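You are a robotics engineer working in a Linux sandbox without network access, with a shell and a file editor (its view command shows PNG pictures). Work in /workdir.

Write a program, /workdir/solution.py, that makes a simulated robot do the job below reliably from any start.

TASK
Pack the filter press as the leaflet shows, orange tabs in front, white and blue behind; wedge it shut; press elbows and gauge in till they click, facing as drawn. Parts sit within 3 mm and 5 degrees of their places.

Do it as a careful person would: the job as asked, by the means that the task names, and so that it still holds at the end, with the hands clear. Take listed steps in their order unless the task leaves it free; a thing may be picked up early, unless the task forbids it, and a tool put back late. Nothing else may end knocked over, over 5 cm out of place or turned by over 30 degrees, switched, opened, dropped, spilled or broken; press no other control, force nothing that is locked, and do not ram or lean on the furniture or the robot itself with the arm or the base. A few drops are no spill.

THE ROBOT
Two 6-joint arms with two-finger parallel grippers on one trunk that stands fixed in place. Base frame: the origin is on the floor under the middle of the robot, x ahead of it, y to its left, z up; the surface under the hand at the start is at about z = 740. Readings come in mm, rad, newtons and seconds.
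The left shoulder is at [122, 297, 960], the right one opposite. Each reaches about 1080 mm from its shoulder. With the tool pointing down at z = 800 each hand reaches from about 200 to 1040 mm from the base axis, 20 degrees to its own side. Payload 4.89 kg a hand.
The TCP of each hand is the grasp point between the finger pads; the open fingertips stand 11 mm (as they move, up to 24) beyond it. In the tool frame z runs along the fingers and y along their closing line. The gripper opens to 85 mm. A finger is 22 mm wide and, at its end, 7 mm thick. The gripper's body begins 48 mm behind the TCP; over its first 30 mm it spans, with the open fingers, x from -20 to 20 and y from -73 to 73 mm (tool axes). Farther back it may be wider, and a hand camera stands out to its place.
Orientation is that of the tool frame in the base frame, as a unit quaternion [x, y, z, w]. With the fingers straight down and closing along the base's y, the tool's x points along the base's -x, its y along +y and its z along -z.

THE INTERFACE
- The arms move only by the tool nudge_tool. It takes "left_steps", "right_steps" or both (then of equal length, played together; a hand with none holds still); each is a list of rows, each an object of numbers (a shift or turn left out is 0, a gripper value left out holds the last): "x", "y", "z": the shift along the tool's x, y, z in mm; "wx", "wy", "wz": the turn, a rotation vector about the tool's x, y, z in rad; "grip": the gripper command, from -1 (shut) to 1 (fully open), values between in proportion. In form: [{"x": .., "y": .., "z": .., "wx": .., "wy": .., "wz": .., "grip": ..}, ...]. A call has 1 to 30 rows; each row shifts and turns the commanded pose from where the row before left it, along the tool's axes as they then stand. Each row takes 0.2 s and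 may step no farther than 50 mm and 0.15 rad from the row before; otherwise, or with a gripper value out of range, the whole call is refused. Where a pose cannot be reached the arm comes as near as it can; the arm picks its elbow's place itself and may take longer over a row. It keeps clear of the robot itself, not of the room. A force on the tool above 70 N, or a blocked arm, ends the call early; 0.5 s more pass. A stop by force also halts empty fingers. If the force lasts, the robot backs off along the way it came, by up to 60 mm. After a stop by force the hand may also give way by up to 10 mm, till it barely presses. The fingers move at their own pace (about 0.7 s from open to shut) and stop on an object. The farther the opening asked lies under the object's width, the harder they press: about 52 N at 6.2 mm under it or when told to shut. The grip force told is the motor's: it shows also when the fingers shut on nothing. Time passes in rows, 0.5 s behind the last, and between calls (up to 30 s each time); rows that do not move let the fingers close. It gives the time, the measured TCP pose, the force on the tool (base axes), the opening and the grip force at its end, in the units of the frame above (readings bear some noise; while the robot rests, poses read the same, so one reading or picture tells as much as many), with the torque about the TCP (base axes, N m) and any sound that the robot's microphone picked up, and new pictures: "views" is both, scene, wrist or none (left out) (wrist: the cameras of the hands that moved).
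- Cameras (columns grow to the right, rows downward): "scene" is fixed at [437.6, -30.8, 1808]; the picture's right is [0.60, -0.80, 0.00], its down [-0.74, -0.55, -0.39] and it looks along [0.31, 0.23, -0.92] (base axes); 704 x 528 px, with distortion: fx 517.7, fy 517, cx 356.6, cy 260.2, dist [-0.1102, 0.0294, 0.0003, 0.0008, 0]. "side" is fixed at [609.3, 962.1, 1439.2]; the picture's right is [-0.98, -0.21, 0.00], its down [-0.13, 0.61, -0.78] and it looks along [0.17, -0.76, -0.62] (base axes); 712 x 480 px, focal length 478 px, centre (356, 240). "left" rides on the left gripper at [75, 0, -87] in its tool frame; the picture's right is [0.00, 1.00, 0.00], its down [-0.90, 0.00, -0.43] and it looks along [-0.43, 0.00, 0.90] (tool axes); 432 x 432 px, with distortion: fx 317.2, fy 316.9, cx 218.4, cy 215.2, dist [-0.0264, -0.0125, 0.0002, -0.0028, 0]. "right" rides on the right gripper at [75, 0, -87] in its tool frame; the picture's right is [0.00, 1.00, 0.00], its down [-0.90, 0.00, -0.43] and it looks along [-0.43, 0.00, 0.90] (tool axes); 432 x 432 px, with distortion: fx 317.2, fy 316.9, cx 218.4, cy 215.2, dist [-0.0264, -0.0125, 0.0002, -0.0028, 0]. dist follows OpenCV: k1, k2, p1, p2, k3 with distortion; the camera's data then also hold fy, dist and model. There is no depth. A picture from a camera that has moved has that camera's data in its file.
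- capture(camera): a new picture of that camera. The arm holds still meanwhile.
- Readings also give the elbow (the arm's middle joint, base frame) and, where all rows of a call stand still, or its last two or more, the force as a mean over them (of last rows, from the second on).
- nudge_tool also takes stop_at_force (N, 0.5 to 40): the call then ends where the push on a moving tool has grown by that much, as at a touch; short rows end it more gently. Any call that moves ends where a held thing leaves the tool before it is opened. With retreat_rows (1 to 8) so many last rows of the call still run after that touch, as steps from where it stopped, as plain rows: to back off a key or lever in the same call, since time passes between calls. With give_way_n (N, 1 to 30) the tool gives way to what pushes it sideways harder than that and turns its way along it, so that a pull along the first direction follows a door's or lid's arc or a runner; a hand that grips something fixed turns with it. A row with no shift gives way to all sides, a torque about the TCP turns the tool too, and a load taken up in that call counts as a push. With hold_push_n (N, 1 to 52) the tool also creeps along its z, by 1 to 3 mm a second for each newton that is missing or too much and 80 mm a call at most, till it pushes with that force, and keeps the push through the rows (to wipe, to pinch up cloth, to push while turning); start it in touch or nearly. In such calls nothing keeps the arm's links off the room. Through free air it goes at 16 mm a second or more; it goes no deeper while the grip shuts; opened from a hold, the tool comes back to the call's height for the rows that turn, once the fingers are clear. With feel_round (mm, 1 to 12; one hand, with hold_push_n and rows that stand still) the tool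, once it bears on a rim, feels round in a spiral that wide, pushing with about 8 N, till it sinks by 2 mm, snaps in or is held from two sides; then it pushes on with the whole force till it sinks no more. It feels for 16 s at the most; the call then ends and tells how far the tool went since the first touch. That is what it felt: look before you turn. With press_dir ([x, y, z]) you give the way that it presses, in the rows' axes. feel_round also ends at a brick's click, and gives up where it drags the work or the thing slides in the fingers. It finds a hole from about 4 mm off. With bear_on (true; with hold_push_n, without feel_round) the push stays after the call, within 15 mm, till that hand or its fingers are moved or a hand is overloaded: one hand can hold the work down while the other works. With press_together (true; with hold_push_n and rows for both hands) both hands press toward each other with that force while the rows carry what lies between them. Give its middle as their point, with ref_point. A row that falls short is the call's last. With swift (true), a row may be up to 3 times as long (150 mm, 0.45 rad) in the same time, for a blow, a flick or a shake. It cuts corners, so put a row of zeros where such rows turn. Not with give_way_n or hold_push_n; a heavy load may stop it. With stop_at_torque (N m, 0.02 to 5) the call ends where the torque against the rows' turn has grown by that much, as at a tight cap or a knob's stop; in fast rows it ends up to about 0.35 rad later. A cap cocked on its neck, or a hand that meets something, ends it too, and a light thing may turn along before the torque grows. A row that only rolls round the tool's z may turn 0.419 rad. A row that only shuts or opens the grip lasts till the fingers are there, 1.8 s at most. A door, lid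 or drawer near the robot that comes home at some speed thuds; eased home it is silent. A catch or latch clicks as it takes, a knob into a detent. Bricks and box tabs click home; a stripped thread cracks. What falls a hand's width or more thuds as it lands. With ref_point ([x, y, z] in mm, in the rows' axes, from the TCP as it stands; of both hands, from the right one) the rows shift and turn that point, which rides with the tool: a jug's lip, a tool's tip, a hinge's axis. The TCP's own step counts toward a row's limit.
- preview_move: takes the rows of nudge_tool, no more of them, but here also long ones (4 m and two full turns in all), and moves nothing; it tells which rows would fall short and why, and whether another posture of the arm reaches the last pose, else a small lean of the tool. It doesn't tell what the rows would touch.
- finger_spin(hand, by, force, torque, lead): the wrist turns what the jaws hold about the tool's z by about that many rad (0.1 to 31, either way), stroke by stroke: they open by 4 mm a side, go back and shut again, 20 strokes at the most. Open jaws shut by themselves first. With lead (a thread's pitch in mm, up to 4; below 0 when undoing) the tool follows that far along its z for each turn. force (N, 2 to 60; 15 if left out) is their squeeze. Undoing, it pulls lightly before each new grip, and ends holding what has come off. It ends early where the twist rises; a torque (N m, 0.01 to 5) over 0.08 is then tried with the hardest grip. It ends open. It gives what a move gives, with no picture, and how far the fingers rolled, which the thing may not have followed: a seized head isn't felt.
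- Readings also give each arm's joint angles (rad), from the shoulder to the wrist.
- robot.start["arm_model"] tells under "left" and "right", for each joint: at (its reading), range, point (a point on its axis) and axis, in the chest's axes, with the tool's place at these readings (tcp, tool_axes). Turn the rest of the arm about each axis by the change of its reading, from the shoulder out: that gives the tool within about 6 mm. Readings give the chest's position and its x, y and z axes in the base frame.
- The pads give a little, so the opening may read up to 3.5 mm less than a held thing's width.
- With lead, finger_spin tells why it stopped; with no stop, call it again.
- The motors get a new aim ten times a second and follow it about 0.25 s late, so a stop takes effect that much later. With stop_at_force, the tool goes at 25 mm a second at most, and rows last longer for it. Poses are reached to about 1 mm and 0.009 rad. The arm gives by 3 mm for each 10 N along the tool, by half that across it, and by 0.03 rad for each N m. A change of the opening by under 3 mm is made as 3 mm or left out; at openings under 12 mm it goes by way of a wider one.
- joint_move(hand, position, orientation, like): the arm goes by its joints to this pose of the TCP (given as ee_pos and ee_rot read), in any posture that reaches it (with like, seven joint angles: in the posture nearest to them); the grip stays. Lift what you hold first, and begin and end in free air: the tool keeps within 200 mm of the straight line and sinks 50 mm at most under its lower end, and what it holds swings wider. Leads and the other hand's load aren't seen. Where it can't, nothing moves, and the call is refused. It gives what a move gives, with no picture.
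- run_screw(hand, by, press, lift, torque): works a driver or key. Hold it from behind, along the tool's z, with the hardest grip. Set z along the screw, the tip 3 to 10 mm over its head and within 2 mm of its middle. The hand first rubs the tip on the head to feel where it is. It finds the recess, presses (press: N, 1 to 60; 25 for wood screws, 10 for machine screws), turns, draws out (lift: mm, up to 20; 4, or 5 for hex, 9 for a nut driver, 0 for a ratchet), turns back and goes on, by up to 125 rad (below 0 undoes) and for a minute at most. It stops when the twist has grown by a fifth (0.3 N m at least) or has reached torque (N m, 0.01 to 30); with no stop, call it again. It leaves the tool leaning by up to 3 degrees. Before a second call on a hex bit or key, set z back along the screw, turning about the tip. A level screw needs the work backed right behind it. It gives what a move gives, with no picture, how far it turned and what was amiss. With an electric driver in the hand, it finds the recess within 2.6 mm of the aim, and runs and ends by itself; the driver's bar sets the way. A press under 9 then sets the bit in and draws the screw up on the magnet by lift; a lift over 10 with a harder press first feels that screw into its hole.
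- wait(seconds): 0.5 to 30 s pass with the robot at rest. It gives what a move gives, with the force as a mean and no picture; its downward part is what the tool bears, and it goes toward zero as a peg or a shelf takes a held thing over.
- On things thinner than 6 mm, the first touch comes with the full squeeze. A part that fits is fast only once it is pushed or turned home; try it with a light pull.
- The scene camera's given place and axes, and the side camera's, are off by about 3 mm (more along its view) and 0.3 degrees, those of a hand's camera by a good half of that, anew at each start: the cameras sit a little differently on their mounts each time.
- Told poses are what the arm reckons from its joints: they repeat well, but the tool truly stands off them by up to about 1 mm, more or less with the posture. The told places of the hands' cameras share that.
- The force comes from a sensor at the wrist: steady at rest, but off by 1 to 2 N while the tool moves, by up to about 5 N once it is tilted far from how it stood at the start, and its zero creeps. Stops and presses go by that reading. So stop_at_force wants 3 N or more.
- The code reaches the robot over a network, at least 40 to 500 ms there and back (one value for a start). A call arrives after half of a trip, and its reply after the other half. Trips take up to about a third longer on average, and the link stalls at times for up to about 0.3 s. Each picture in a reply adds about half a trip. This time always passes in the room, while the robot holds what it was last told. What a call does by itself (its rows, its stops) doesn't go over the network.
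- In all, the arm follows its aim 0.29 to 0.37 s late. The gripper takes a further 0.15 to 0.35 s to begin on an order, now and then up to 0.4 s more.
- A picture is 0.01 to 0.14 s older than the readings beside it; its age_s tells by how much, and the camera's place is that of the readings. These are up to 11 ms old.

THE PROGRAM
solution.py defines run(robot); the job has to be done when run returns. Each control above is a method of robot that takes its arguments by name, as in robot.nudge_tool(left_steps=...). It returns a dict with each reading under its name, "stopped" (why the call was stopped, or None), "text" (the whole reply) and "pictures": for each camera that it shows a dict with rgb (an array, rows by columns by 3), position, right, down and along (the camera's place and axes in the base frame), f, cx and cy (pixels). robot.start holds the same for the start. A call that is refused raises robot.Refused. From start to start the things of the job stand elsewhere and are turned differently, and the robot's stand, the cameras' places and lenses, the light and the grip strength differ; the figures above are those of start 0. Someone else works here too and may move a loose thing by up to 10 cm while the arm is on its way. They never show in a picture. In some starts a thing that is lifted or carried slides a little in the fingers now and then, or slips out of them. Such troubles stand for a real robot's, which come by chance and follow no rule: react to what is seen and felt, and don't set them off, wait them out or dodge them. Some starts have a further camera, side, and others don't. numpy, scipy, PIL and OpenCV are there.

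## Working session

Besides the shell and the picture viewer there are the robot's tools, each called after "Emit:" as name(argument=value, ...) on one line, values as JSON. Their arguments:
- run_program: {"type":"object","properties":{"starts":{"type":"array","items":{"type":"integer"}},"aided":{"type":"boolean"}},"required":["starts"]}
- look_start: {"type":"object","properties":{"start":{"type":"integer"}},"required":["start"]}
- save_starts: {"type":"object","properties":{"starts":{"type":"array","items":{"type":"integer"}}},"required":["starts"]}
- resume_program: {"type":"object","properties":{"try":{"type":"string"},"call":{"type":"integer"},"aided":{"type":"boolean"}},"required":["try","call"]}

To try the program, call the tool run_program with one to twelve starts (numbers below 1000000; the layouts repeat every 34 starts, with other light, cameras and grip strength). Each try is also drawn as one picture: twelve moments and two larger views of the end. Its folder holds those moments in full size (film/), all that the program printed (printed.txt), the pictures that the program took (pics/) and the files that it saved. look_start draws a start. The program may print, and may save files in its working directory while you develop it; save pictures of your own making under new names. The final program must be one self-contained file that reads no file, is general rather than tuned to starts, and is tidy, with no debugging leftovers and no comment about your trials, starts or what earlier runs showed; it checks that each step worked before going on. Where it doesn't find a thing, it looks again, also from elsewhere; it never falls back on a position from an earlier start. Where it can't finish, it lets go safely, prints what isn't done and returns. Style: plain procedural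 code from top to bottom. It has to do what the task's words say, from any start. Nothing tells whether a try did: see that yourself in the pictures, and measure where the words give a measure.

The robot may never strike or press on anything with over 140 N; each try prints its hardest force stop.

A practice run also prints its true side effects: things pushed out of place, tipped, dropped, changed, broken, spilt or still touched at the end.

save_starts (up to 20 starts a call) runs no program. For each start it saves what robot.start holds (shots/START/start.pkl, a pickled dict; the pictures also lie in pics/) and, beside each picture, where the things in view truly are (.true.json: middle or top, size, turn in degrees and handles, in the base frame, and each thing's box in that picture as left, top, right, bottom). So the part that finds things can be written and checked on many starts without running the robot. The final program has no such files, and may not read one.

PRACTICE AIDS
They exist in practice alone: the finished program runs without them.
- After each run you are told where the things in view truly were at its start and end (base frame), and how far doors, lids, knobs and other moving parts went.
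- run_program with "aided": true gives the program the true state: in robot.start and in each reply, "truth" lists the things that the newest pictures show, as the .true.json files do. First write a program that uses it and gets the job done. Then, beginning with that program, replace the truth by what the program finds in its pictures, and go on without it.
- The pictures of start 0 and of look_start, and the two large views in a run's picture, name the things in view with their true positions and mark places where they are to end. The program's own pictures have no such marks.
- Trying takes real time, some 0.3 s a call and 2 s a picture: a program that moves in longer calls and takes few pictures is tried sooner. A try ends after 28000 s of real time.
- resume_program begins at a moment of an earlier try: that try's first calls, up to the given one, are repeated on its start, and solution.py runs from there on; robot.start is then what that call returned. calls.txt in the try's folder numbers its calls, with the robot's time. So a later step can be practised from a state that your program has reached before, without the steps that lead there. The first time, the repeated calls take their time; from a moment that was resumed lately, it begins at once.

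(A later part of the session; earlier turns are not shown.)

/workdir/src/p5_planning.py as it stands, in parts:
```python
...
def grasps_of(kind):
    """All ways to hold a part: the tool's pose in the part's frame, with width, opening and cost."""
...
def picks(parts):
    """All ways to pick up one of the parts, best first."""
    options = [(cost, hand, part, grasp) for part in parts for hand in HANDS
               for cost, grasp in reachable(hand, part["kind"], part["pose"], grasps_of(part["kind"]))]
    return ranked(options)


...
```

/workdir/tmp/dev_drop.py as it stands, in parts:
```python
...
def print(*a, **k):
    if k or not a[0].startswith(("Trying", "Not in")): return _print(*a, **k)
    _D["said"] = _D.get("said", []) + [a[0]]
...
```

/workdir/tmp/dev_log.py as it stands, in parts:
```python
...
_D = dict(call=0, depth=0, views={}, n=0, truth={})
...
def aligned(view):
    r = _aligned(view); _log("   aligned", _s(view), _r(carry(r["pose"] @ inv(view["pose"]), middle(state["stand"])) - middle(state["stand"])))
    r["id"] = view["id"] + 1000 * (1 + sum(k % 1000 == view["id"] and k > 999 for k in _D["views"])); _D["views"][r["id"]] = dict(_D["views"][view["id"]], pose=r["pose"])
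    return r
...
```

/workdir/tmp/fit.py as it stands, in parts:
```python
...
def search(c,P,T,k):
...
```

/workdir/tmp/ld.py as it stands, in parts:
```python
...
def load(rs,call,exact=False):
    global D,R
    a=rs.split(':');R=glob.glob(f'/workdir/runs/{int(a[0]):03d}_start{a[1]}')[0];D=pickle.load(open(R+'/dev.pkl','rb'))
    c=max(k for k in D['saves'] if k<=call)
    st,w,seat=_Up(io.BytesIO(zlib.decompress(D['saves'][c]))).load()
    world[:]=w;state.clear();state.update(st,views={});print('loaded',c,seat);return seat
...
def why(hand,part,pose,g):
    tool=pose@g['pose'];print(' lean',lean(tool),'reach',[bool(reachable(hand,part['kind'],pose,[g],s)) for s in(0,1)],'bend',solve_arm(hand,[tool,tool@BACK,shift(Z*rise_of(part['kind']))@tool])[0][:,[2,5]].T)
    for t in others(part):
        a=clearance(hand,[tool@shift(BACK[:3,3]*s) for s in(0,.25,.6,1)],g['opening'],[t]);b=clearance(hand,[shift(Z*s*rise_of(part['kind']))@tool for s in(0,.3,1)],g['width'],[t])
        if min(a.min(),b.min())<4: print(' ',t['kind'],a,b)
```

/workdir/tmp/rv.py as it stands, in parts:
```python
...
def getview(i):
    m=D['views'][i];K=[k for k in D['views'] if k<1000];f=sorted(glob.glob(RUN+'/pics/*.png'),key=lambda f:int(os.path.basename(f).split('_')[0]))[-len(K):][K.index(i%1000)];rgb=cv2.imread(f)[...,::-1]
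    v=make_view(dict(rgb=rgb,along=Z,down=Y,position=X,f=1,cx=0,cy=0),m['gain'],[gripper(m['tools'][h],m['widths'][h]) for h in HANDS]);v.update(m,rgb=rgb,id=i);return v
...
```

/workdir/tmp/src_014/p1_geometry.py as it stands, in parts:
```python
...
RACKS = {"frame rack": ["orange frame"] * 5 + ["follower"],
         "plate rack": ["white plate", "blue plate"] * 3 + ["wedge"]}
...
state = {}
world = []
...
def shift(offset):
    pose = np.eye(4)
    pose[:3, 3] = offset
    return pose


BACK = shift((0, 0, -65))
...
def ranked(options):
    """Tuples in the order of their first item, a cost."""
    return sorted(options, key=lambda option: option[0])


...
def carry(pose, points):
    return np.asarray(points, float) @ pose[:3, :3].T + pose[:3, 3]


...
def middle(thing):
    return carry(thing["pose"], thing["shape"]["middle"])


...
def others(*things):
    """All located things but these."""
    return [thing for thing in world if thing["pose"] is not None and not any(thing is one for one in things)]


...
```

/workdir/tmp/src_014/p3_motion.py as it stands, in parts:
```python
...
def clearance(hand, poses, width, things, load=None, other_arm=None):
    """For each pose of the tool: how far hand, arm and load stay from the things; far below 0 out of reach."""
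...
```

```bash
cd /workdir; cat tmp/dev_drop2.py tmp/mkdrop.sh tmp/lg.sh tmp/ld.py tmp/mkresume.py tmp/core.py tmp/rum.py tmp/ed.py; ls runs | tail -30; nproc; free -g
```

```text
# ---- development: let parts fall on purpose, to practise the recovery
_follow, _install3, _find_part3 = follow, install, find_part
_P, _KINDS = 0.5, [""]
def follow(hand, path, width=None):
    held = state["held"][hand]
    if "rng" not in _D: _D["rng"] = np.random.default_rng(int(state["robot"].start["pictures"]["scene"]["rgb"].sum()) + 0)
    if held and not held[0].get("dropped") and len(path) >= 4 and any(k in held[0]["kind"] for k in _KINDS):
        held[0]["dropped"] = True
        if _D["rng"].random() < _P:
            k = int(_D["rng"].integers(1, len(path)))
            state["parked"][hand] = False
            send(hand, path[:k]); send(hand, (path + path[-1:] * 3)[k:k + 3], state["width"][hand] + 14)
            _D["drop"] = [held[0], _D["call"], ""]; _log("DROP", held[0]["kind"])
            lose(held[0], "was dropped by the test")
    return _follow(hand, path, width)
def find_part(part):
    _find_part3(part)
    if _D.get("drop"):
        _D["drop"][2] += f" z{middle(part)[2] - 740:.0f} up{_r(part['pose'][2, :3])}".replace(", ", ",")
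        _D["drop"][2] += "".join("@" + t["kind"].replace(" ", "") for t in fixtures() if (abs(carry(inv(t["pose"]), middle(part)) - t["shape"]["middle"]) < (t["shape"]["high"] - t["shape"]["low"]) / 2 + 5)[:2].all())
_print = print
def print(*a, **k):
    if k or not a[0].startswith(("Trying", "Not in")): return _print(*a, **k)
    _D["said"] = _D.get("said", []) + [a[0]]
def install(kind, seat):
    _D["drop"], _D["said"], out = None, [], "ok"
    try:
        _install3(kind, seat)
    except Trouble as e:
        out = f"FAILED ({e})"; free_hands(); part = part_for(seat)
        if part: part["seat"] = ("x",); part.pop("last", None)
    if _D["drop"] or out != "ok":
        d = _D["drop"] or [0, 0, ""]
        said = list(dict.fromkeys(s[14:].replace("the ", "").replace(kind, "it") for s in _D["said"] if "by the test" not in s))
        print(f"{kind} calls {d[1]}-{_D['call']}{d[2][:70]}: {out}", len(_D["said"]) - 1 or "", *said[:4])
def final_check(): pass
#!/bin/bash
# mkdrop.sh P "KINDS" SEED
sed "s/@P@/$1/; s/@KINDS@/$2/; s/@SEED@/$3/" /workdir/tmp/dev_drop.py > /workdir/tmp/dev_drop2.py; /workdir/tmp/build.sh tmp/dev_log.py tmp/dev_drop2.py
#!/bin/bash
# lg.sh RUN:START FROMCALL TOCALL [width]
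r=${1%:*}; s=${1#*:}; f=$(printf "/workdir/runs/%03d_start%s/log.txt" $r $s)
awk -v a=$2 -v b=$3 '{c=substr($0,2,index($0,"]"))+0; if(c>=a&&c<=b)print}' $f | sed -E 's/^\[ *([0-9]+) +[0-9]+s +[0-9]+c\] */\1 /; s/; the commanded pose.*//; s/stopped in row ([0-9]+) \([a-z]+ hand\):/STOP\1/; s/the force on the tool changed by as much as was asked/force/; s/the (left|right) tool went since the first touch:/went/; s/'"'"'//g; s/stop_at_force/saf/; s/ -> .* z \[.*\]$//; s/it sank and bears again, or is held from two sides/sank/' | grep -v "^[0-9]* photo\|^[0-9]* look pts\|track bar\|rack \[" | cut -c1-${4:-170}
# exec(open('/workdir/tmp/ld.py').read()); load('13:2', 276)
import glob,pickle,io,zlib,sys,time
exec(''.join(open(f).read() for f in sorted(glob.glob('/workdir/src/p[0-9]_*.py'))))
np.set_printoptions(precision=2,suppress=True,linewidth=170)
class _Up(pickle.Unpickler):
    def persistent_load(self,k): return shape_of(k)
def load(rs,call,exact=False):
    global D,R
    a=rs.split(':');R=glob.glob(f'/workdir/runs/{int(a[0]):03d}_start{a[1]}')[0];D=pickle.load(open(R+'/dev.pkl','rb'))
    c=max(k for k in D['saves'] if k<=call)
    st,w,seat=_Up(io.BytesIO(zlib.decompress(D['saves'][c]))).load()
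    world[:]=w;state.clear();state.update(st,views={});print('loaded',c,seat);return seat
def lean(T): return round(np.degrees(np.arccos(min(1,-T[2,2]))))
def why(hand,part,pose,g):
    tool=pose@g['pose'];print(' lean',lean(tool),'reach',[bool(reachable(hand,part['kind'],pose,[g],s)) for s in(0,1)],'bend',solve_arm(hand,[tool,tool@BACK,shift(Z*rise_of(part['kind']))@tool])[0][:,[2,5]].T)
    for t in others(part):
        a=clearance(hand,[tool@shift(BACK[:3,3]*s) for s in(0,.25,.6,1)],g['opening'],[t]);b=clearance(hand,[shift(Z*s*rise_of(part['kind']))@tool for s in(0,.3,1)],g['width'],[t])
        if min(a.min(),b.min())<4: print(' ',t['kind'],a,b)
# mkresume.py RUN:START CALL -> tmp/dev_resume.py
import sys,glob,pickle,base64
a=sys.argv[1].split(':');R=glob.glob(f'/workdir/runs/{int(a[0]):03d}_start{a[1]}')[0];D=pickle.load(open(R+'/dev.pkl','rb'))
if len(sys.argv)<3: print(sorted(D['saves']));sys.exit()
c=max(k for k in D['saves'] if k<=int(sys.argv[2]));print(R,'call',c)
open('/workdir/tmp/dev_resume.py','w').write(f'''
import base64 as _b64
class _Up(_pk.Unpickler):
    def persistent_load(self, k): return shape_of(k)
def start_up(robot):
    st, w, seat = _Up(_io.BytesIO(_zl.decompress(_b64.b64decode("{base64.b64encode(D['saves'][c]).decode()}")))).load()
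    world[:] = w; state.update(st, robot=robot, views={{}}); _D["skip"] = [s for _, s in SEATS[:[s for _, s in SEATS].index(seat)]]; _D["call"] = {c}
def survey(): pass
_install2 = install
def install(kind, seat):
    if seat not in _D["skip"]: _install2(kind, seat)
''')
import glob,pickle,json,os,time,sys
for _f in sorted(glob.glob('/workdir/src/p[0-9]_*.py')): exec(compile(open(_f).read(),_f,'exec'))
np.set_printoptions(precision=2,suppress=True,linewidth=160)
def start(s): return pickle.load(open(f'/workdir/shots/{s}/start.pkl','rb'))
def tool_of(r,h):
    T=shift(r[h+'_ee_pos']);T[:3,:3]=Rotation.from_quat(r[h+'_ee_rot']).as_matrix();return T
def overlay(view,rgb,group,sc=2,crop=None,text='',rot=True):
    im=np.ascontiguousarray(rgb[...,::-1]);uv=project(view,visible_edges(view,group)[0])
    if crop:
        c=project(view,middle(group[0])[None])[0]
        o=np.clip(c-crop/2,0,np.array(im.shape[1::-1])-crop).astype(int);im=im[o[1]:o[1]+crop,o[0]:o[0]+crop];uv=uv-o
    im=cv2.resize(im,None,fx=sc,fy=sc,interpolation=cv2.INTER_CUBIC)
    for u in uv: cv2.circle(im,tuple(int(a) for a in np.round((u+.5)*sc-.5)),1,(255,0,255),-1)
    if rot and rgb.shape[0]==432: im=np.ascontiguousarray(im[::-1,::-1])
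    return cv2.putText(im,text,(4,14),0,.5,(0,255,255),1)
def montage(ims,n,out='/workdir/tmp/a.png'):
    H=max(i.shape[0] for i in ims);W=max(i.shape[1] for i in ims)
    ims=[np.pad(i,((0,H-i.shape[0]),(0,W-i.shape[1]),(0,0))) for i in ims]
    while len(ims)%n: ims.append(ims[0]*0)
    cv2.imwrite(out,np.vstack([np.hstack(ims[i:i+n]) for i in range(0,len(ims),n)]))
def yaw_of(T): return np.degrees(np.arctan2(T[1,0],T[0,0]))
def truth(s):
    th={}
    for c in ['scene','side','left','right']:
        f=f'/workdir/shots/{s}/pics/000_{c}.true.json'
        if os.path.exists(f):
            for t in json.load(open(f))['things']: th[(t['name'],tuple(t['centre']))]=t
    return list(th.values())
# rum.py RUN:START n... : redo logged rummages
exec(open('/workdir/tmp/rv.py').read().split("if __name__")[0])
ims=[]
for a in sys.argv[1:]:
    if ':' in a: load(a);state.update(top=D['top'],table=740.,random=np.random.default_rng(0));continue
    n,*sp=a.split(',')
    f,g,vs=getfit(int(n));part=g[0];spot=np.array(list(map(float,sp[:3]))) if sp else middle(part);reach=float(sp[3]) if len(sp)>3 else 60
    part['pose']=None;t=time.time();s=rummage(part,vs,spot,reach);print(a,part['kind'],round(s,2),middle(part),f'{time.time()-t:.1f}s')
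    small=part['kind'] not in PLATES
    for v in vs: ims.append(overlay(v,v['rgb'],g,2 if small else 1,216 if small else None,f"#{n} v{v['id']} {s:.2f}"))
montage(ims,min(4,len(ims)))
def sub(f,a,b,n=1):
    f='/workdir/src/'+[x for x in __import__('os').listdir('/workdir/src') if x.startswith(f)][0]
    s=open(f).read(); assert s.count(a)>=1,(f,a); assert n==0 or s.count(a)==n,(f,a,s.count(a)); open(f,'w').write(s.replace(a,b))
def put(f,start,end,text):
    """replace from 'start' up to 'end' (None: the end of file)"""
    f='/workdir/src/'+[x for x in __import__('os').listdir('/workdir/src') if x.startswith(f)][0]
    s=open(f).read(); a=s.index(start); b=len(s) if end is None else s.index(end,a+(start!=end))
    open(f,'w').write(s[:a]+text.strip('\n')+'\n\n\n'+s[b:])
013_start13
013_start15
013_start18
013_start2
013_start27
013_start3
013_start30
013_start32
014_start10
014_start11
014_start12
014_start13
014_start14
014_start18
014_start2
014_start7
014_start8
014_start9
015_start16
015_start17
015_start19
015_start20
015_start21
015_start5
015_start6
015_start9
016_start22
016_start23
016_start24
016_start25
2
               total        used        free      shared  buff/cache   available
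Mem:               3           0           3           0           0           3
Swap:              0           0           0
```

```bash
cd /workdir; ls runs/016_start22/pics | sort -n | head -5; ls runs/016_start22/pics | wc -l; grep -c "photo" runs/016_start22/log.txt; grep "photo" runs/016_start22/log.txt | head -5;  ls runs/016_start22/pics | sort -n | tail -3; grep "photo" runs/016_start22/log.txt | tail -3; ls runs/016_start22; du -sh runs; df -h /workdir | tail -1
```

```text
000_left.json
000_left.png
000_right.json
000_right.png
000_scene.json
766
379
[  3    11s    4c]  photo scene
[  5    22s   11c]    photo left
[  7    27s   11c]    photo left
[  9    33s   11c]    photo left
[ 12    41s   11c]    photo left
1152_left.png
1153_right.json
1153_right.png
[1070  3168s  545c]    photo right
[1078  3189s  546c]   photo left
[1079  3189s  546c]   photo right
calls.txt
dev.pkl
film
film.png
log.txt
pics
printed.txt
solution.py
1.9G	runs
/dev/vda        252G  3.5G   78G   5% /
```

```bash
cd /workdir; python3 - <<'E'
s=open('tmp/dev_log.py').read()
s=s.replace('view["id"] + 1000 * (1 + sum(k % 1000 == view["id"] and k > 999 for k in _D["views"]))','view["id"] % 100000 + 100000 * (1 + sum(k % 100000 == view["id"] % 100000 and k > 99999 for k in _D["views"]))')
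open('tmp/dev_log.py','w').write(s)
s=open('tmp/rv.py').read()
old=s[s.index("    m=D['views'][i];"):s.index(";rgb=cv2.imread")]
new="""    m=D['views'][i];K=[int(l[1:].split()[0]) for l in open(RUN+'/log.txt') if ' photo ' in l]
    j=i if i in K else i%100000 if i>99999 else next(i-1000*k for k in range(1,9) if i-1000*k in K)
    f=sorted(glob.glob(RUN+'/pics/*.png'),key=lambda f:int(os.path.basename(f).split('_')[0]))[-len(K):][K.index(j)]"""
open('tmp/rv.py','w').write(s.replace(old,new))
E
tmp/lg.sh 16:22 398 445 200; python3 tmp/rv.py 16:22 229
```

```text
398 > right 27  [782.0, -311.1, 927.0] F [-0.7, 0.9, 0.9] w 30.9
399 #222 track white plate [v399] 0.9 moved [-0.3, 0.2, -0.2] [0.1, 0.6, 0.0]
399 #223 track white plate [v399] 0.78 moved [0.3, -0.3, -0.2] [-0.0, -0.8, -0.1]
399 close_on right white plate grasp(w18 o31 c0.0)
400 > right 2  [782.4, -311.8, 912.5] F [-0.7, -0.3, 0.5] w 30.9
401 > right 11 {saf: 7} [782.1, -311.4, 862.7] F [-0.6, -0.2, 0.4] w 30.9
402 > right 1  [782.1, -311.5, 862.9] F [-0.7, -0.2, 0.6] w 18.1
403 > right 22 {saf: 15} [782.4, -310.7, 973.1] F [-0.1, 0.0, -1.1] w 18.1
403 hang right white plate
404 > right 2  [780.7, -250.3, 972.7] F [-0.4, 0.0, -0.2] w 18.1
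405 > right 3  [777.8, -127.2, 972.9] F [0.0, -0.4, 0.5] w 31.9
405 DROP white plate
405 !! the white plate was dropped by the test
405 find_part white plate
405 locate white plate [758.2, -128.8, 790.0] 110
406 > right 21  [277.5, -680.2, 1107.6] F [-0.6, -0.2, 0.4] w 31.9
407 > left 24  [704.7, -87.6, 1014.1] F [1.0, -0.2, 0.9] w 85.3
409 > left 16  [780.4, 45.4, 943.9] F [1.7, 0.3, 2.4] w 85.3
410 #224 seek white plate [v408,v410] 0.64 moved [-6.6, 22.5, 17.5] [-25.2, -70.4, 67.8]
410 #225 rummage white plate [v408,v410] 0.4 
411 > left 30  [738.6, -194.8, 974.7] F [2.1, 0.0, 1.0] w 85.3
412 > left 1  [738.3, -195.5, 974.4] F [1.9, -0.3, 0.7] w 85.3
414 > left 12  [646.3, -284.7, 912.1] F [2.0, -0.5, 0.7] w 85.3
416 > left 10  [675.0, -139.8, 915.7] F [3.0, -0.6, 2.1] w 85.3
417 #226 seek white plate [v413,v415,v417] 0.44 moved [-5.0, -45.2, 24.3] [36.1, -11.4, -102.5]
417 #227 rummage white plate [v413,v415,v417] 0.39 moved [3.8, -2.1, 39.1] [-5.0, 162.1, 65.8]
418 > left 12  [706.1, -162.2, 978.5] F [1.5, -0.1, 0.6] w 85.3
420 > left 8  [612.3, -247.6, 916.8] F [1.9, -0.4, 0.6] w 85.3
422 > left 15  [781.6, -57.8, 919.2] F [1.2, -0.1, 2.3] w 85.3
423 #228 seek white plate [v419,v421,v423] 0.43 moved [-13.9, -53.8, 16.8] [33.2, 10.2, -105.0]
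423 #229 rummage white plate [v419,v421,v423] 0.73 moved [4.2, 8.0, -11.1] [-125.4, -7.7, 5.6]
423 = True
423 take_stock
424 > left 9  [751.5, 73.8, 1015.0] F [0.4, -0.5, 0.1] w 85.3
425 #230 track orange frame [v425] 0.85 moved [0.0, 0.1, -0.0] [0.1, 0.2, 0.2]
425 #231 track orange frame [v425] 0.87 moved [-0.4, 0.3, -0.0] [0.0, -1.4, 0.2]
425 #232 track orange frame [v425] 0.82 moved [0.0, -0.1, -0.0] [0.1, 0.1, 0.0]
425 #233 track orange frame [v425] 0.84 moved [0.4, -0.2, -0.0] [0.0, -0.6, 0.1]
425 #234 track blue plate [v425] 0.73 moved [0.1, 0.3, 0.0] [0.1, -0.0, -0.0]
425 #235 track white plate [v425] 0.85 moved [0.2, 0.0, -0.0] [0.0, -0.1, 0.0]
425 #236 track blue plate [v425] 0.71 moved [-1.3, 0.2, 0.0] [0.0, 0.0, 1.0]
425 #237 track white plate [v425] 0.87 moved [-0.1, 0.0, -0.0] [0.1, 0.0, 0.1]
426 > left 30  [793.5, 423.6, 983.2] F [0.2, -0.1, 0.3] w 85.3
427 > left 4  [795.8, 445.4, 985.2] F [0.0, -0.3, 0.2] w 85.3
429 > left 30  [710.6, -234.9, 986.8] F [1.3, -0.1, 1.4] w 85.3
431 > left 19  [695.8, 334.6, 895.5] F [-0.2, 0.5, -0.1] w 85.3
432 pick_to_seat [white plate] [755.4, 38.3, 740.0] yaw -86.6 z [0.0, -0.0, 1.0]
432 = [right,white plate,grasp(w14 o27 c1.5)]
432 take right white plate grasp(w14 o27 c1.5)
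433 > left 16  [278.2, 680.5, 1110.5] F [0.7, 0.3, 0.3] w 85.3
434 > right 19  [755.7, -194.7, 918.3] F [-0.6, -0.3, 1.0] w 26.9
435 #239 track white plate [v435] 0.89 moved [-1.9, -0.1, -0.2] [-0.2, 0.2, 0.5]
435 close_on right white plate grasp(w14 o27 c1.5)
436 > right 2  [755.5, -195.8, 904.0] F [-0.6, 0.1, 0.5] w 26.9
437 > right 11 {saf: 7} [753.8, -193.3, 854.0] F [-0.3, -0.2, 0.2] w 26.9
438 > right 1  [753.8, -193.2, 854.5] F [-0.5, -0.1, 0.5] w 14.1
438 way_out right white plate grasp(w14 o27 c1.5)
438 = [[754.9, -192.1, 858.1] yaw 129.6 z [-0.07, 0.08, -0.99],[753.7, -189.6, 860.9] yaw 130.4 z [-0.07, 0.07, -1.0],[752.3, -188.9, 864.4] yaw 131.2 z [-0.08, 0.07, -0.99]]
439 > right 28 {saf: 15} [758.4, -192.0, 967.4] F [-1.0, -0.8, -5.4] w 14.1
440 #240 track white plate [v440] 0.82 moved [0.2, -0.8, -1.3] [-1.1, -0.2, -0.0]
440 regrasp right white plate
440 hand_over right white plate gen
441 > right 12  [879.8, -8.8, 872.0] F [-1.6, 0.2, -3.1] w 14.5
442 > left 23  [879.2, 112.3, 899.7] F [2.0, 0.4, 2.0] w 31.3
444 #241 track white plate [v443,v444] 0.83 moved [-0.1, 0.7, 0.0] [0.8, -1.0, 0.5]
444 close_on left white plate grasp(w18 o31 c0.0)
445 > left 2  [878.0, 102.5, 888.4] F [1.8, 0.3, 2.3] w 31.3
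```

View /workdir/tmp/a.png

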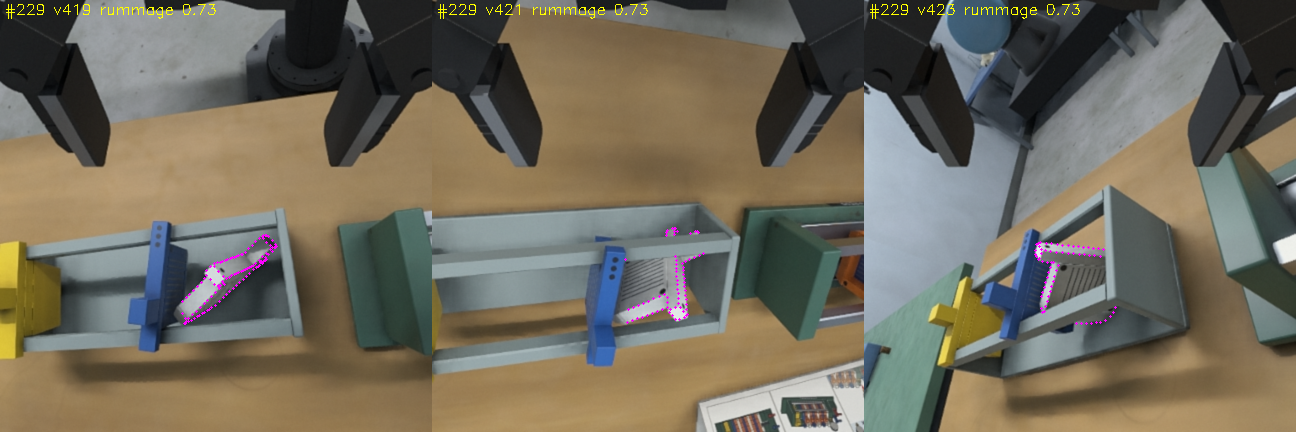

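```bash
cd /workdir; python3 - <<'E'
import glob,re,numpy as np,collections
S=collections.defaultdict(list)
for f in sorted(glob.glob('runs/01[3-6]_*/log.txt')):
    L=open(f).read().split('\n');kind=None;prev=None
    for l in L:
        m=re.search(r'close_on (left|right) (.*) grasp',l)
        if m: kind=m.group(2)
        m=re.search(r'> (left|right) (\d+) (\{.*\})? \[(.*?)\] F \[(.*?)\] w',l)
        if m:
            F=np.array(eval(m.group(5)));P=np.array(eval(m.group(4)))
            if m.group(3) and "'stop_at_force': 15" in m.group(3) and prev is not None and prev[2]=='1' and P[2]-prev[1][2]>30 and abs(float(l.split(' w ')[1].split()[0])-prev[3])<1.5 and prev[4]:
                S[kind].append((round(prev[0][2]-F[2],1),f.split('/')[1][1:],l[1:5]))
            prev=(F,P,m.group(2),float(l.split(' w ')[1].split()[0]),prev is not None and float(l.split(' w ')[1].split()[0])<prev[3]-3)
for k,v in S.items():
    d=np.array([x[0] for x in v]);print(k,len(v),np.percentile(d,[0,5,50,95,100]).round(1),sorted(v)[-3:])
E
tmp/lg.sh 16:23 1255 1300 190
```

```text
white plate 93 [-0.2  0.6  1.5  2.4  5.9] [(np.float64(3.1), '13_start15', ' 99 '), (np.float64(3.2), '13_start30', ' 97 '), (np.float64(5.9), '16_start22', '439 ')]
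orange frame 151 [0.2 0.6 1.2 1.9 5. ] [(np.float64(3.6), '14_start7', '169 '), (np.float64(4.1), '14_start11', ' 52 '), (np.float64(5.0), '16_start23', '168 ')]
blue plate 89 [0.2 0.5 1.6 2.3 4.5] [(np.float64(2.7), '14_start14', '188 '), (np.float64(2.9), '14_start7', ' 66 '), (np.float64(4.5), '13_start15', '129 ')]
follower 32 [2.6 2.8 3.4 4.4 6.3] [(np.float64(4.4), '13_start15', '221 '), (np.float64(4.4), '16_start25', '492 '), (np.float64(6.3), '16_start24', '3032')]
wedge 28 [0.5 1.3 2.  2.7 3.2] [(np.float64(2.7), '15_start21', '228 '), (np.float64(2.7), '16_start22', '808 '), (np.float64(3.2), '14_start18', '293 ')]
red elbow 31 [-0.1  0.4  0.9  3.   4.3] [(np.float64(1.9), '15_start21', '242 '), (np.float64(4.0), '13_start27', '230 '), (np.float64(4.3), '13_start18', '583 ')]
blue elbow 30 [0.1 0.2 0.8 1.7 1.9] [(np.float64(1.6), '16_start22', '886 '), (np.float64(1.7), '16_start23', '1697'), (np.float64(1.9), '15_start9', '283 ')]
gauge 28 [0.7 0.8 1.4 2.5 4.4] [(np.float64(2.4), '16_start25', '1015'), (np.float64(2.6), '14_start10', '300 '), (np.float64(4.4), '14_start12', '311 ')]
1255 > right 2  [598.5, 60.9, 816.3] F [0.0, -0.9, -1.5] w 30.0
1256 > right 10 {saf: 7} [596.4, 60.6, 766.9] F [-0.6, -0.8, -0.6] w 30.0
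1257 > right 1  [596.4, 60.6, 767.1] F [0.0, -0.8, -0.3] w 16.3
1257 way_out right red elbow grasp(w17 o30 c0.4)
1257 = [[596.4, 60.6, 772.1] yaw -86.8 z [-0.04, -0.02, -1.0],[596.4, 60.6, 777.1] yaw -86.8 z [-0.04, -0.02, -1.0],[596.4, 60.6, 782.1] yaw -86.8 z [-0.04, -0.02, -1.0]]
1258 > right 9 {saf: 15} [596.3, 60.3, 812.3] F [-0.4, -0.9, -1.0] w 16.3
1259 #722 track red elbow [v1259] 0.83 moved [0.2, 0.4, 0.5] [-1.8, -0.5, 0.2]
1259 regrasp right red elbow
1259 hand_over right red elbow gen
1260 > right 9  [635.8, 66.2, 865.7] F [0.1, -1.4, -3.5] w 16.3
1261 > left 18  [635.5, 154.7, 925.7] F [2.0, 1.4, 2.9] w 29.5
1263 #723 track red elbow [v1262,v1263] 0.84 moved [0.0, -0.4, -0.7] [0.1, -0.6, -1.4]
1263 close_on left red elbow grasp(w16.8 o29.8 c0.0)
1264 > left 2  [634.8, 142.7, 915.8] F [2.4, 1.8, 2.9] w 29.5
1265 > left 10 {saf: 7} [635.3, 106.4, 880.8] F [2.4, 1.4, 2.7] w 29.5
1266 > left 1  [635.3, 106.6, 880.8] F [2.8, 2.3, 3.0] w 17.3
1267 > right 1  [635.8, 65.9, 865.9] F [-0.2, -1.4, -3.8] w 30.0
1268 > right 14 {saf: 15} [635.7, 20.1, 909.9] F [0.0, -1.3, -2.8] w 30.0
1270 #724 track red elbow [v1269,v1270] 0.76 moved [-0.3, 0.0, -0.0] [0.1, 0.4, -0.5]
1270 = True
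1270 press_in left red elbow
1271 > right 22  [278.5, -680.8, 1107.1] F [-0.3, -0.6, -1.0] w 30.0
1272 > left 18  [705.5, 211.6, 871.7] F [-0.7, 0.2, 1.4] w 17.3
1274 > right 25  [740.1, 126.3, 901.3] F [0.5, -1.5, -3.3] w 84.7
1275 aligned v1275 [0.4, -0.7, 0.0]
1275 #726 track red elbow [v1273,v2275] 0.73 moved [-0.3, 0.4, -0.8] [1.5, 2.2, -0.8]
1276 > left 2  [705.8, 212.8, 872.7] F [-0.7, 0.2, 1.3] w 17.3
1277 > left 13 {saf: 6} [705.8, 213.2, 854.4] F [-0.5, 0.5, 2.2] w 16.8 STOP13 force
1278 > left 12 {hold_push_n: 10} [705.7, 213.3, 854.2] F [-2.8, 1.2, 9.8] w 16.8
1279 > left 12 {hold_push_n: 52, feel_round: 4} [704.2, 213.0, 834.7] F [-4.1, 0.2, 6.0] w 16.8 went [-1.2, -0.2, -19.4] heard: snap STOP12 sank
1280 > left 1  [704.1, 213.0, 834.7] F [-0.5, 0.4, 1.8] w 30.0
1281 > left 14 {saf: 15} [705.1, 217.0, 898.3] F [-0.4, 0.2, 0.8] w 30.0
1281 check red elbow
1283 #727 track stand [v1282] 0.73 moved [-0.4, -0.4, -0.1] [0.0, 0.0, 0.2]
1283 aligned v1283 [-0.3, -0.3, 0.1]
1283 #729 track red elbow [v1282,v2283] 0.84 moved [0.1, 0.9, 0.5] [-0.2, 0.1, -6.7]
1284 > left 18  [280.6, 681.4, 1111.8] F [-0.6, 0.3, 1.1] w 30.0
1285 > right 16  [670.0, 239.9, 928.3] F [1.2, -2.0, -0.4] w 84.7
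1286 #730 track stand [v1282] 0.74 moved [0.0, -0.0, -0.1] [0.0, 0.0, 0.0]
1286 aligned v1283 [-0.3, -0.3, 0.0]
1286 aligned v1286 [-1.3, -0.2, 0.4]
1286 #732 track red elbow [v1282,v2283,v2286] 0.86 moved [0.1, 1.0, 0.8] [-0.1, 0.2, -6.9]
1286 = True
1286 misfit red elbow [0.1, 1.0, 0.8] [-0.1, 0.2, -6.9] True
1286 pick_to_seat [red elbow] [704.3, 212.3, 810.3] yaw -86.0 z [-0.0, 0.0, 1.0]
1286 = [left,red elbow,grasp(w16.8 o29.8 c0.0)]
1286 take left red elbow grasp(w16.8 o29.8 c0.0)
1287 > right 27  [277.7, -679.7, 1110.5] F [0.1, -1.0, -1.1] w 84.7
1288 > left 18  [702.9, 211.6, 911.6] F [-0.2, 0.0, 1.3] w 30.0
1289 #733 track stand [v1289] 0.81 moved [0.4, -0.3, -0.1] [-0.0, -0.0, -0.1]
1289 #735 track red elbow [v1289] 0.88 moved [0.0, 0.1, 0.0] [0.0, -0.0, 0.3]
1289 close_on left red elbow grasp(w16.8 o29.8 c0.0)
1290 > left 2  [704.4, 212.4, 896.9] F [-0.6, 0.2, 1.9] w 30.0
1291 > left 11 {saf: 7} [704.4, 212.2, 846.9] F [-0.5, 0.0, 1.6] w 30.0
1292 > left 1  [704.5, 212.2, 846.9] F [-0.4, 0.0, 2.2] w 16.8
1293 > left 9 {saf: 40} [703.1, 209.3, 887.5] F [1.6, -8.2, -28.8] w 16.8
1294 #736 track red elbow [v1294] 0.7 moved [0.1, 0.1, -0.3] [-1.0, 5.9, -0.6]
1294 press_in left red elbow
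1295 > left 4  [702.8, 218.5, 871.8] F [-2.3, 6.6, -21.2] w 16.8
1297 > right 25  [736.3, 131.4, 899.7] F [0.0, -1.7, -3.1] w 84.7
1298 aligned v1298 [1.1, -2.6, 0.2]
1298 #738 track red elbow [v1296,v2298] 0.64 moved [1.3, 1.5, -1.7] [0.8, 1.6, -5.4]
1299 > left 3  [703.7, 218.0, 874.9] F [-0.8, 1.2, -23.7] w 16.3
```

```bash
cd /workdir; python3 tmp/rv.py 16:23 724 726 729; grep -h "misfit.*\(elbow\|gauge\)" runs/01[345]_*/log.txt | awk '{print}' | sed -E 's/^.*misfit //' | python3 -c "
import sys,re,collections,numpy as np
S=collections.defaultdict(list)
for l in sys.stdin:
    m=re.match(r'(.*?) (\[.*?\]) (\[.*?\]) (\w+)',l);S[m.group(1)].append(eval(m.group(3))[2])
for k,v in S.items(): print(k,len(v),np.percentile(v,[0,5,25,50,75,95,100]).round(1))
"; grep -c "feel_round" runs/01[45]_*/log.txt | tr '\n' ' '
```

```text
red elbow 42 [-2.3 -1.6 -1.  -0.2  0.5  0.9  1.6]
blue elbow 40 [-2.1 -1.  -0.5  0.   0.4  1.6  2. ]
gauge 40 [-2.  -1.  -0.3  0.1  0.4  1.   1.1]
runs/014_start10/log.txt:1 runs/014_start11/log.txt:0 runs/014_start12/log.txt:0 runs/014_start13/log.txt:0 runs/014_start14/log.txt:1 runs/014_start18/log.txt:1 runs/014_start2/log.txt:1 runs/014_start7/log.txt:1 runs/014_start8/log.txt:0 runs/014_start9/log.txt:0 runs/015_start16/log.txt:1 runs/015_start17/log.txt:0 runs/015_start19/log.txt:0 runs/015_start20/log.txt:0 runs/015_start21/log.txt:1 runs/015_start5/log.txt:1 runs/015_start6/log.txt:0 runs/015_start9/log.txt:1 
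```

View /workdir/tmp/a.png

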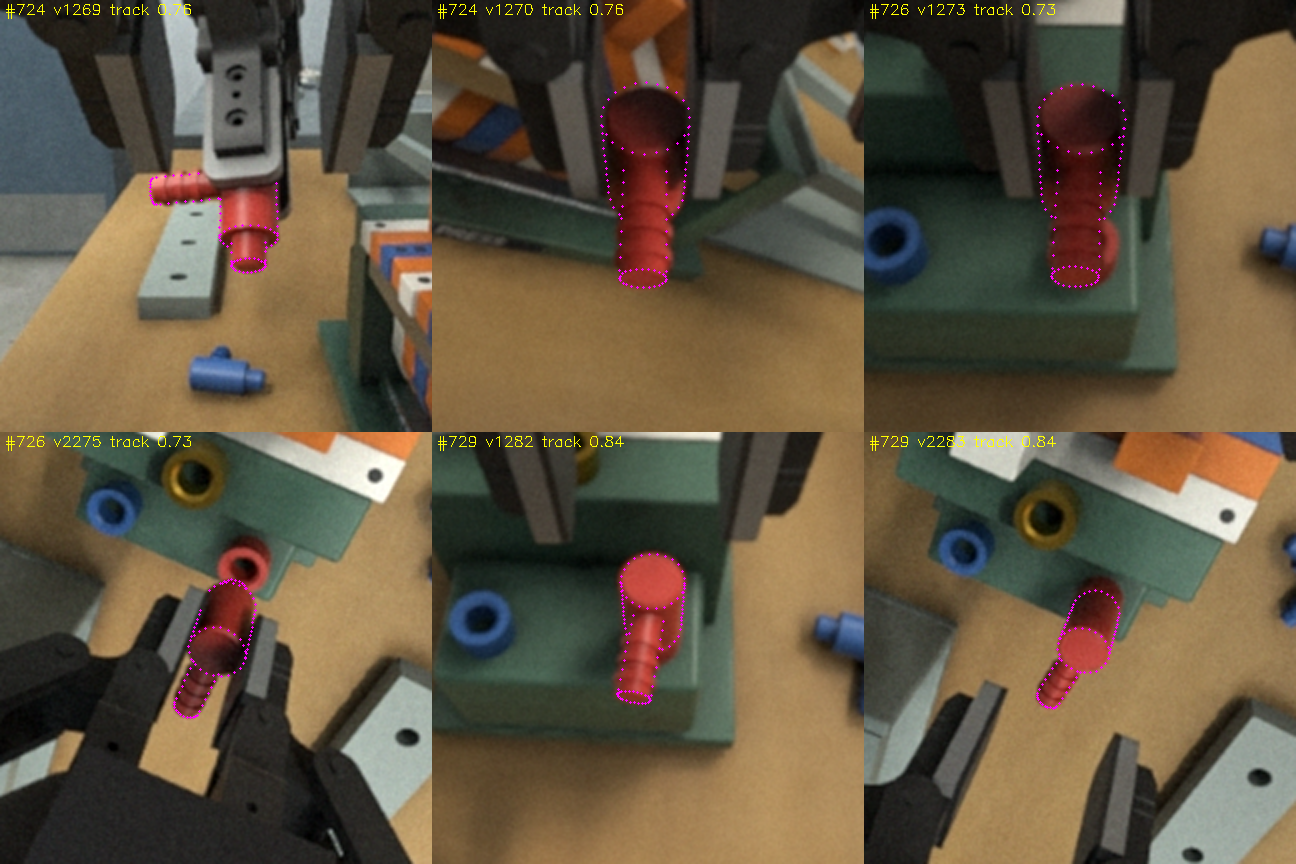

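```bash
cd /workdir; for f in runs/014_start1[0-4]/log.txt runs/015_start{5,6,9,16,21}/log.txt; do echo $f; grep -B1 -A1 "hold_push_n': 10" $f | sed -E 's/^\[ *([0-9]+) +[0-9]+s +[0-9]+c\] */\1 /; s/; the commanded pose.*//; s/stopped in row ([0-9]+) \([a-z]+ hand\):/STOP\1/; s/the force on the tool changed by as much as was asked/force/; s/the (left|right) tool went since the first touch:/went/; s/'"'"'//g' | grep -v '^--' | python3 -c "
import sys,re
L=sys.stdin.read().strip().split('\n')
for i in range(0,len(L),3):
    o=[]
    for l in L[i:i+3]:
        m=re.search(r'(\{.*\})? ?\[(.*?)\] F \[(.*?)\]',l);o.append(f\"{'feel ' if 'feel' in l else ''}z{m.group(2).split(',')[2]} F[{m.group(3)}]{' SNAP' if 'snap' in l else ''}\")
    print('  ',' | '.join(o))
"; done
```

```text
runs/014_start10/log.txt
   z 854.4 F[-0.4, 0.6, 0.6] | z 848.9 F[-4.9, -1.6, 10.1] | z 833.6 F[-13.1, -1.1, 50.7] SNAP
   z 856.1 F[-0.9, -0.7, 1.2] | z 856.1 F[-3.3, 0.1, 10.1] | feel z 835.7 F[-2.2, 0.1, 4.7] SNAP
   z 906.2 F[-0.4, 0.0, 0.5] | z 901.1 F[-4.2, -1.2, 9.7] | z 896.4 F[-12.2, -2.5, 48.9] SNAP
runs/014_start11/log.txt
   z 854.8 F[1.0, -1.1, -0.3] | z 849.7 F[-0.8, -1.3, 9.8] | z 835.2 F[-4.4, -2.4, 50.3] SNAP
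   z 852.1 F[0.5, -1.3, -0.2] | z 846.9 F[-0.5, -3.8, 10.4] | z 836.0 F[-5.5, -5.9, 50.9] SNAP
   z 903.6 F[-1.4, 1.2, -0.8] | z 898.8 F[-3.6, 0.6, 10.4] | z 892.2 F[-6.8, 0.7, 48.5] SNAP
runs/014_start12/log.txt
   z 849.4 F[-0.7, 1.9, 4.2] | z 849.4 F[-1.4, 1.2, 10.2] | z 835.1 F[-8.2, -4.5, 51.3] SNAP
   z 850.4 F[0.0, 0.3, 0.7] | z 850.2 F[-1.7, -1.1, 9.2] | z 835.2 F[-12.6, -4.3, 51.8] SNAP
   z 904.9 F[0.5, 0.8, -1.2] | z 900.3 F[-2.2, 0.5, 10.2] | z 894.8 F[-10.1, -2.3, 48.8] SNAP
runs/014_start13/log.txt
   z 849.4 F[-0.5, 0.3, 3.8] | z 849.3 F[-1.2, -0.1, 10.6] | z 835.4 F[-8.5, -3.5, 51.6] SNAP
   z 849.8 F[2.0, -0.8, 1.8] | z 849.7 F[0.1, -1.4, 10.4] | z 835.1 F[-8.7, -4.6, 51.5] SNAP
   z 902.4 F[-1.6, 0.2, 5.5] | z 902.1 F[-2.2, -0.5, 10.0] | z 896.4 F[-12.0, -6.2, 48.8] SNAP
runs/014_start14/log.txt
   z 854.0 F[-0.5, 0.8, 1.2] | z 853.7 F[-3.2, 0.4, 9.6] | feel z 835.7 F[-5.2, -1.2, 6.0] SNAP
   z 853.9 F[0.3, 0.2, 1.2] | z 848.6 F[-0.6, 2.3, 8.9] | z 835.8 F[-8.0, 0.6, 49.3] SNAP
   z 904.3 F[-0.3, 0.8, -0.5] | z 899.2 F[-3.6, 3.0, 9.5] | z 895.6 F[-10.0, 0.0, 49.8] SNAP
runs/015_start5/log.txt
   z 853.5 F[-0.5, -0.9, 1.1] | z 853.4 F[-2.5, -2.0, 9.3] | feel z 834.8 F[-2.1, 0.1, 4.1] SNAP
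   z 848.8 F[-0.2, 0.2, 2.4] | z 848.7 F[-1.6, -1.1, 10.2] | z 834.6 F[-6.8, -5.0, 51.6] SNAP
   z 905.6 F[-0.8, 0.1, 0.0] | z 901.2 F[-4.9, 0.3, 9.8] | z 894.2 F[-9.2, -2.6, 48.2] SNAP
runs/015_start6/log.txt
   z 853.1 F[1.2, -0.9, -1.0] | z 848.0 F[0.7, -0.6, 11.5] | z 842.4 F[-6.3, 2.0, 50.1] SNAP
   z 855.2 F[0.3, -1.4, -0.8] | z 850.1 F[-2.5, -2.8, 10.8] | z 835.1 F[-6.8, 0.3, 49.8] SNAP
   z 901.7 F[-1.3, 3.5, 1.4] | z 901.4 F[-3.2, 2.5, 8.9] | z 896.1 F[-9.8, -3.9, 48.5] SNAP
runs/015_start9/log.txt
   z 852.8 F[-0.2, 0.2, 2.3] | z 852.6 F[-3.9, -0.1, 10.5] | feel z 834.2 F[-5.9, -0.6, 4.9]
   z 853.8 F[0.0, 0.2, 0.4] | z 848.5 F[-3.8, -1.1, 11.3] | z 834.5 F[-12.0, -0.5, 51.6] SNAP
   z 898.7 F[-1.9, 0.5, 4.6] | z 898.6 F[-0.7, 0.3, 9.3] | z 894.9 F[-6.4, -4.1, 49.5] SNAP
runs/015_start16/log.txt
   z 856.7 F[0.1, 0.0, -1.1] | z 852.2 F[-1.1, -0.2, 9.4] | z 835.3 F[-10.0, -0.8, 50.7] SNAP
   z 850.9 F[0.0, 0.2, 0.6] | z 850.6 F[-0.5, 0.1, 10.1] | z 835.0 F[-9.3, -0.2, 49.3] SNAP
   z 907.5 F[-1.3, -0.2, 1.4] | z 907.5 F[-5.7, -1.8, 8.9] | feel z 900.1 F[-4.7, -2.1, 4.0] SNAP
runs/015_start21/log.txt
   z 856.1 F[-0.1, 0.2, 0.7] | z 856.0 F[-2.1, 0.6, 9.1] | feel z 835.1 F[-4.3, 0.5, 6.7] SNAP
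   z 855.2 F[0.5, 0.3, 0.7] | z 849.6 F[1.1, 2.7, 10.7] | z 835.5 F[-8.4, 2.7, 51.3] SNAP
   z 906.6 F[0.8, -0.5, -0.6] | z 901.0 F[-2.9, -0.1, 9.5] | z 895.2 F[-10.6, -4.7, 48.0] SNAP
```

```bash
cd /workdir; python3 tmp/rv.py 16:23 242 244w; cp tmp/a.png tmp/b.png; python3 tmp/rv.py 16:24 128; cp tmp/a.png tmp/c.png;  python3 tmp/rv.py 16:25 276w; python3 - <<'E'
import cv2,numpy as np
a,b,c=[cv2.imread(f'/workdir/tmp/{n}.png') for n in 'bca']
cv2.imwrite('/workdir/tmp/a.png',np.vstack([a[432:,:1296],b[:432,:1296],c[:432,:1296]]))
E
```

```text
(no output)
```

View /workdir/tmp/a.png

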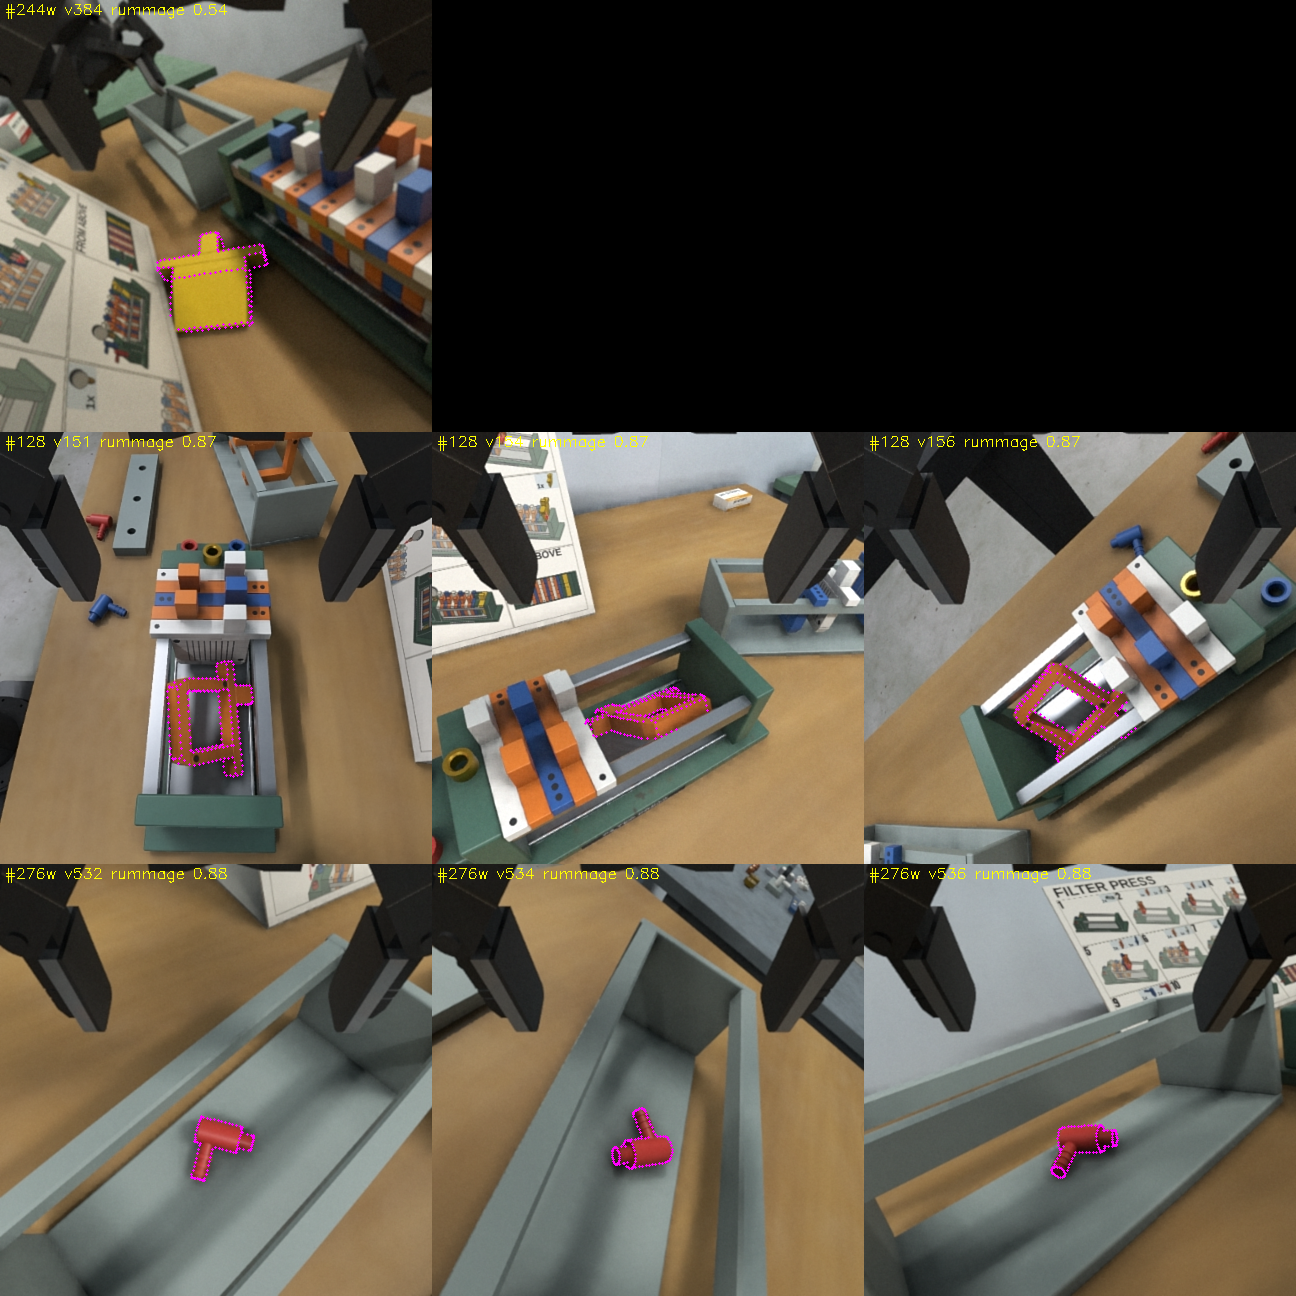

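```bash
cd /workdir; cat > tmp/t9.py <<'E'
exec(open('/workdir/tmp/ld.py').read())
import collections
def case(rs,n):
    a=rs.split(':');R=glob.glob(f'/workdir/runs/{int(a[0]):03d}_start{a[1]}')[0];D=pickle.load(open(R+'/dev.pkl','rb'))
    f=[f for f in D['fits'] if f['n']==n][0];c=min(k for k in D['saves'] if k>=max(v%1000 if v>1999 else v for v in f['views']))
    seat=load(rs,c);state.setdefault('failures',[]);state.setdefault('random',np.random.default_rng(0))
    return world[f['group'][0]],seat
if __name__=='__main__' and sys.argv[0].endswith('t9.py'):
  for rs,n in (('16:23',244),('16:24',128),('16:25',276)):
    part,seat=case(rs,n);print(rs,part['kind'],middle(part),len(grasps_of(part['kind'])))
    for t in others(part):
        if t['kind'] in ('stand','leaflet',*RACKS): print('  ',t['kind'],carry(inv(t['pose']),middle(part)))
    opts=picks([part]);print(' reachable',collections.Counter(o[1] for o in opts))
    res=[]
    for c,h,_,g in opts:
        tool=part['pose']@g['pose'];th=others(part)
        a=clearance(h,[tool@shift(BACK[:3,3]*s) for s in(0,.25,.6,1)],g['opening'],th).min()
        res.append((-a,h,g))
    for a,h,g in ranked(res)[:4]:
        print(round(-a,1),h,g['width'],g['opening'],g['pose'][:3,3]);why(h,part,part['pose'],g)
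E
python3 tmp/t9.py
```

```text
loaded 422 (98.5, 0, 0)Traceback (most recent call last):
  File "/workdir/tmp/t9.py", line 10, in <module>
    part,seat=case(rs,n);print(rs,part['kind'],middle(part),len(grasps_of(part['kind'])))
                                               ~~~~~~^^^^^^
  File "<string>", line 257, in middle
  File "<string>", line 89, in carry
TypeError: 'NoneType' object is not subscriptable
```

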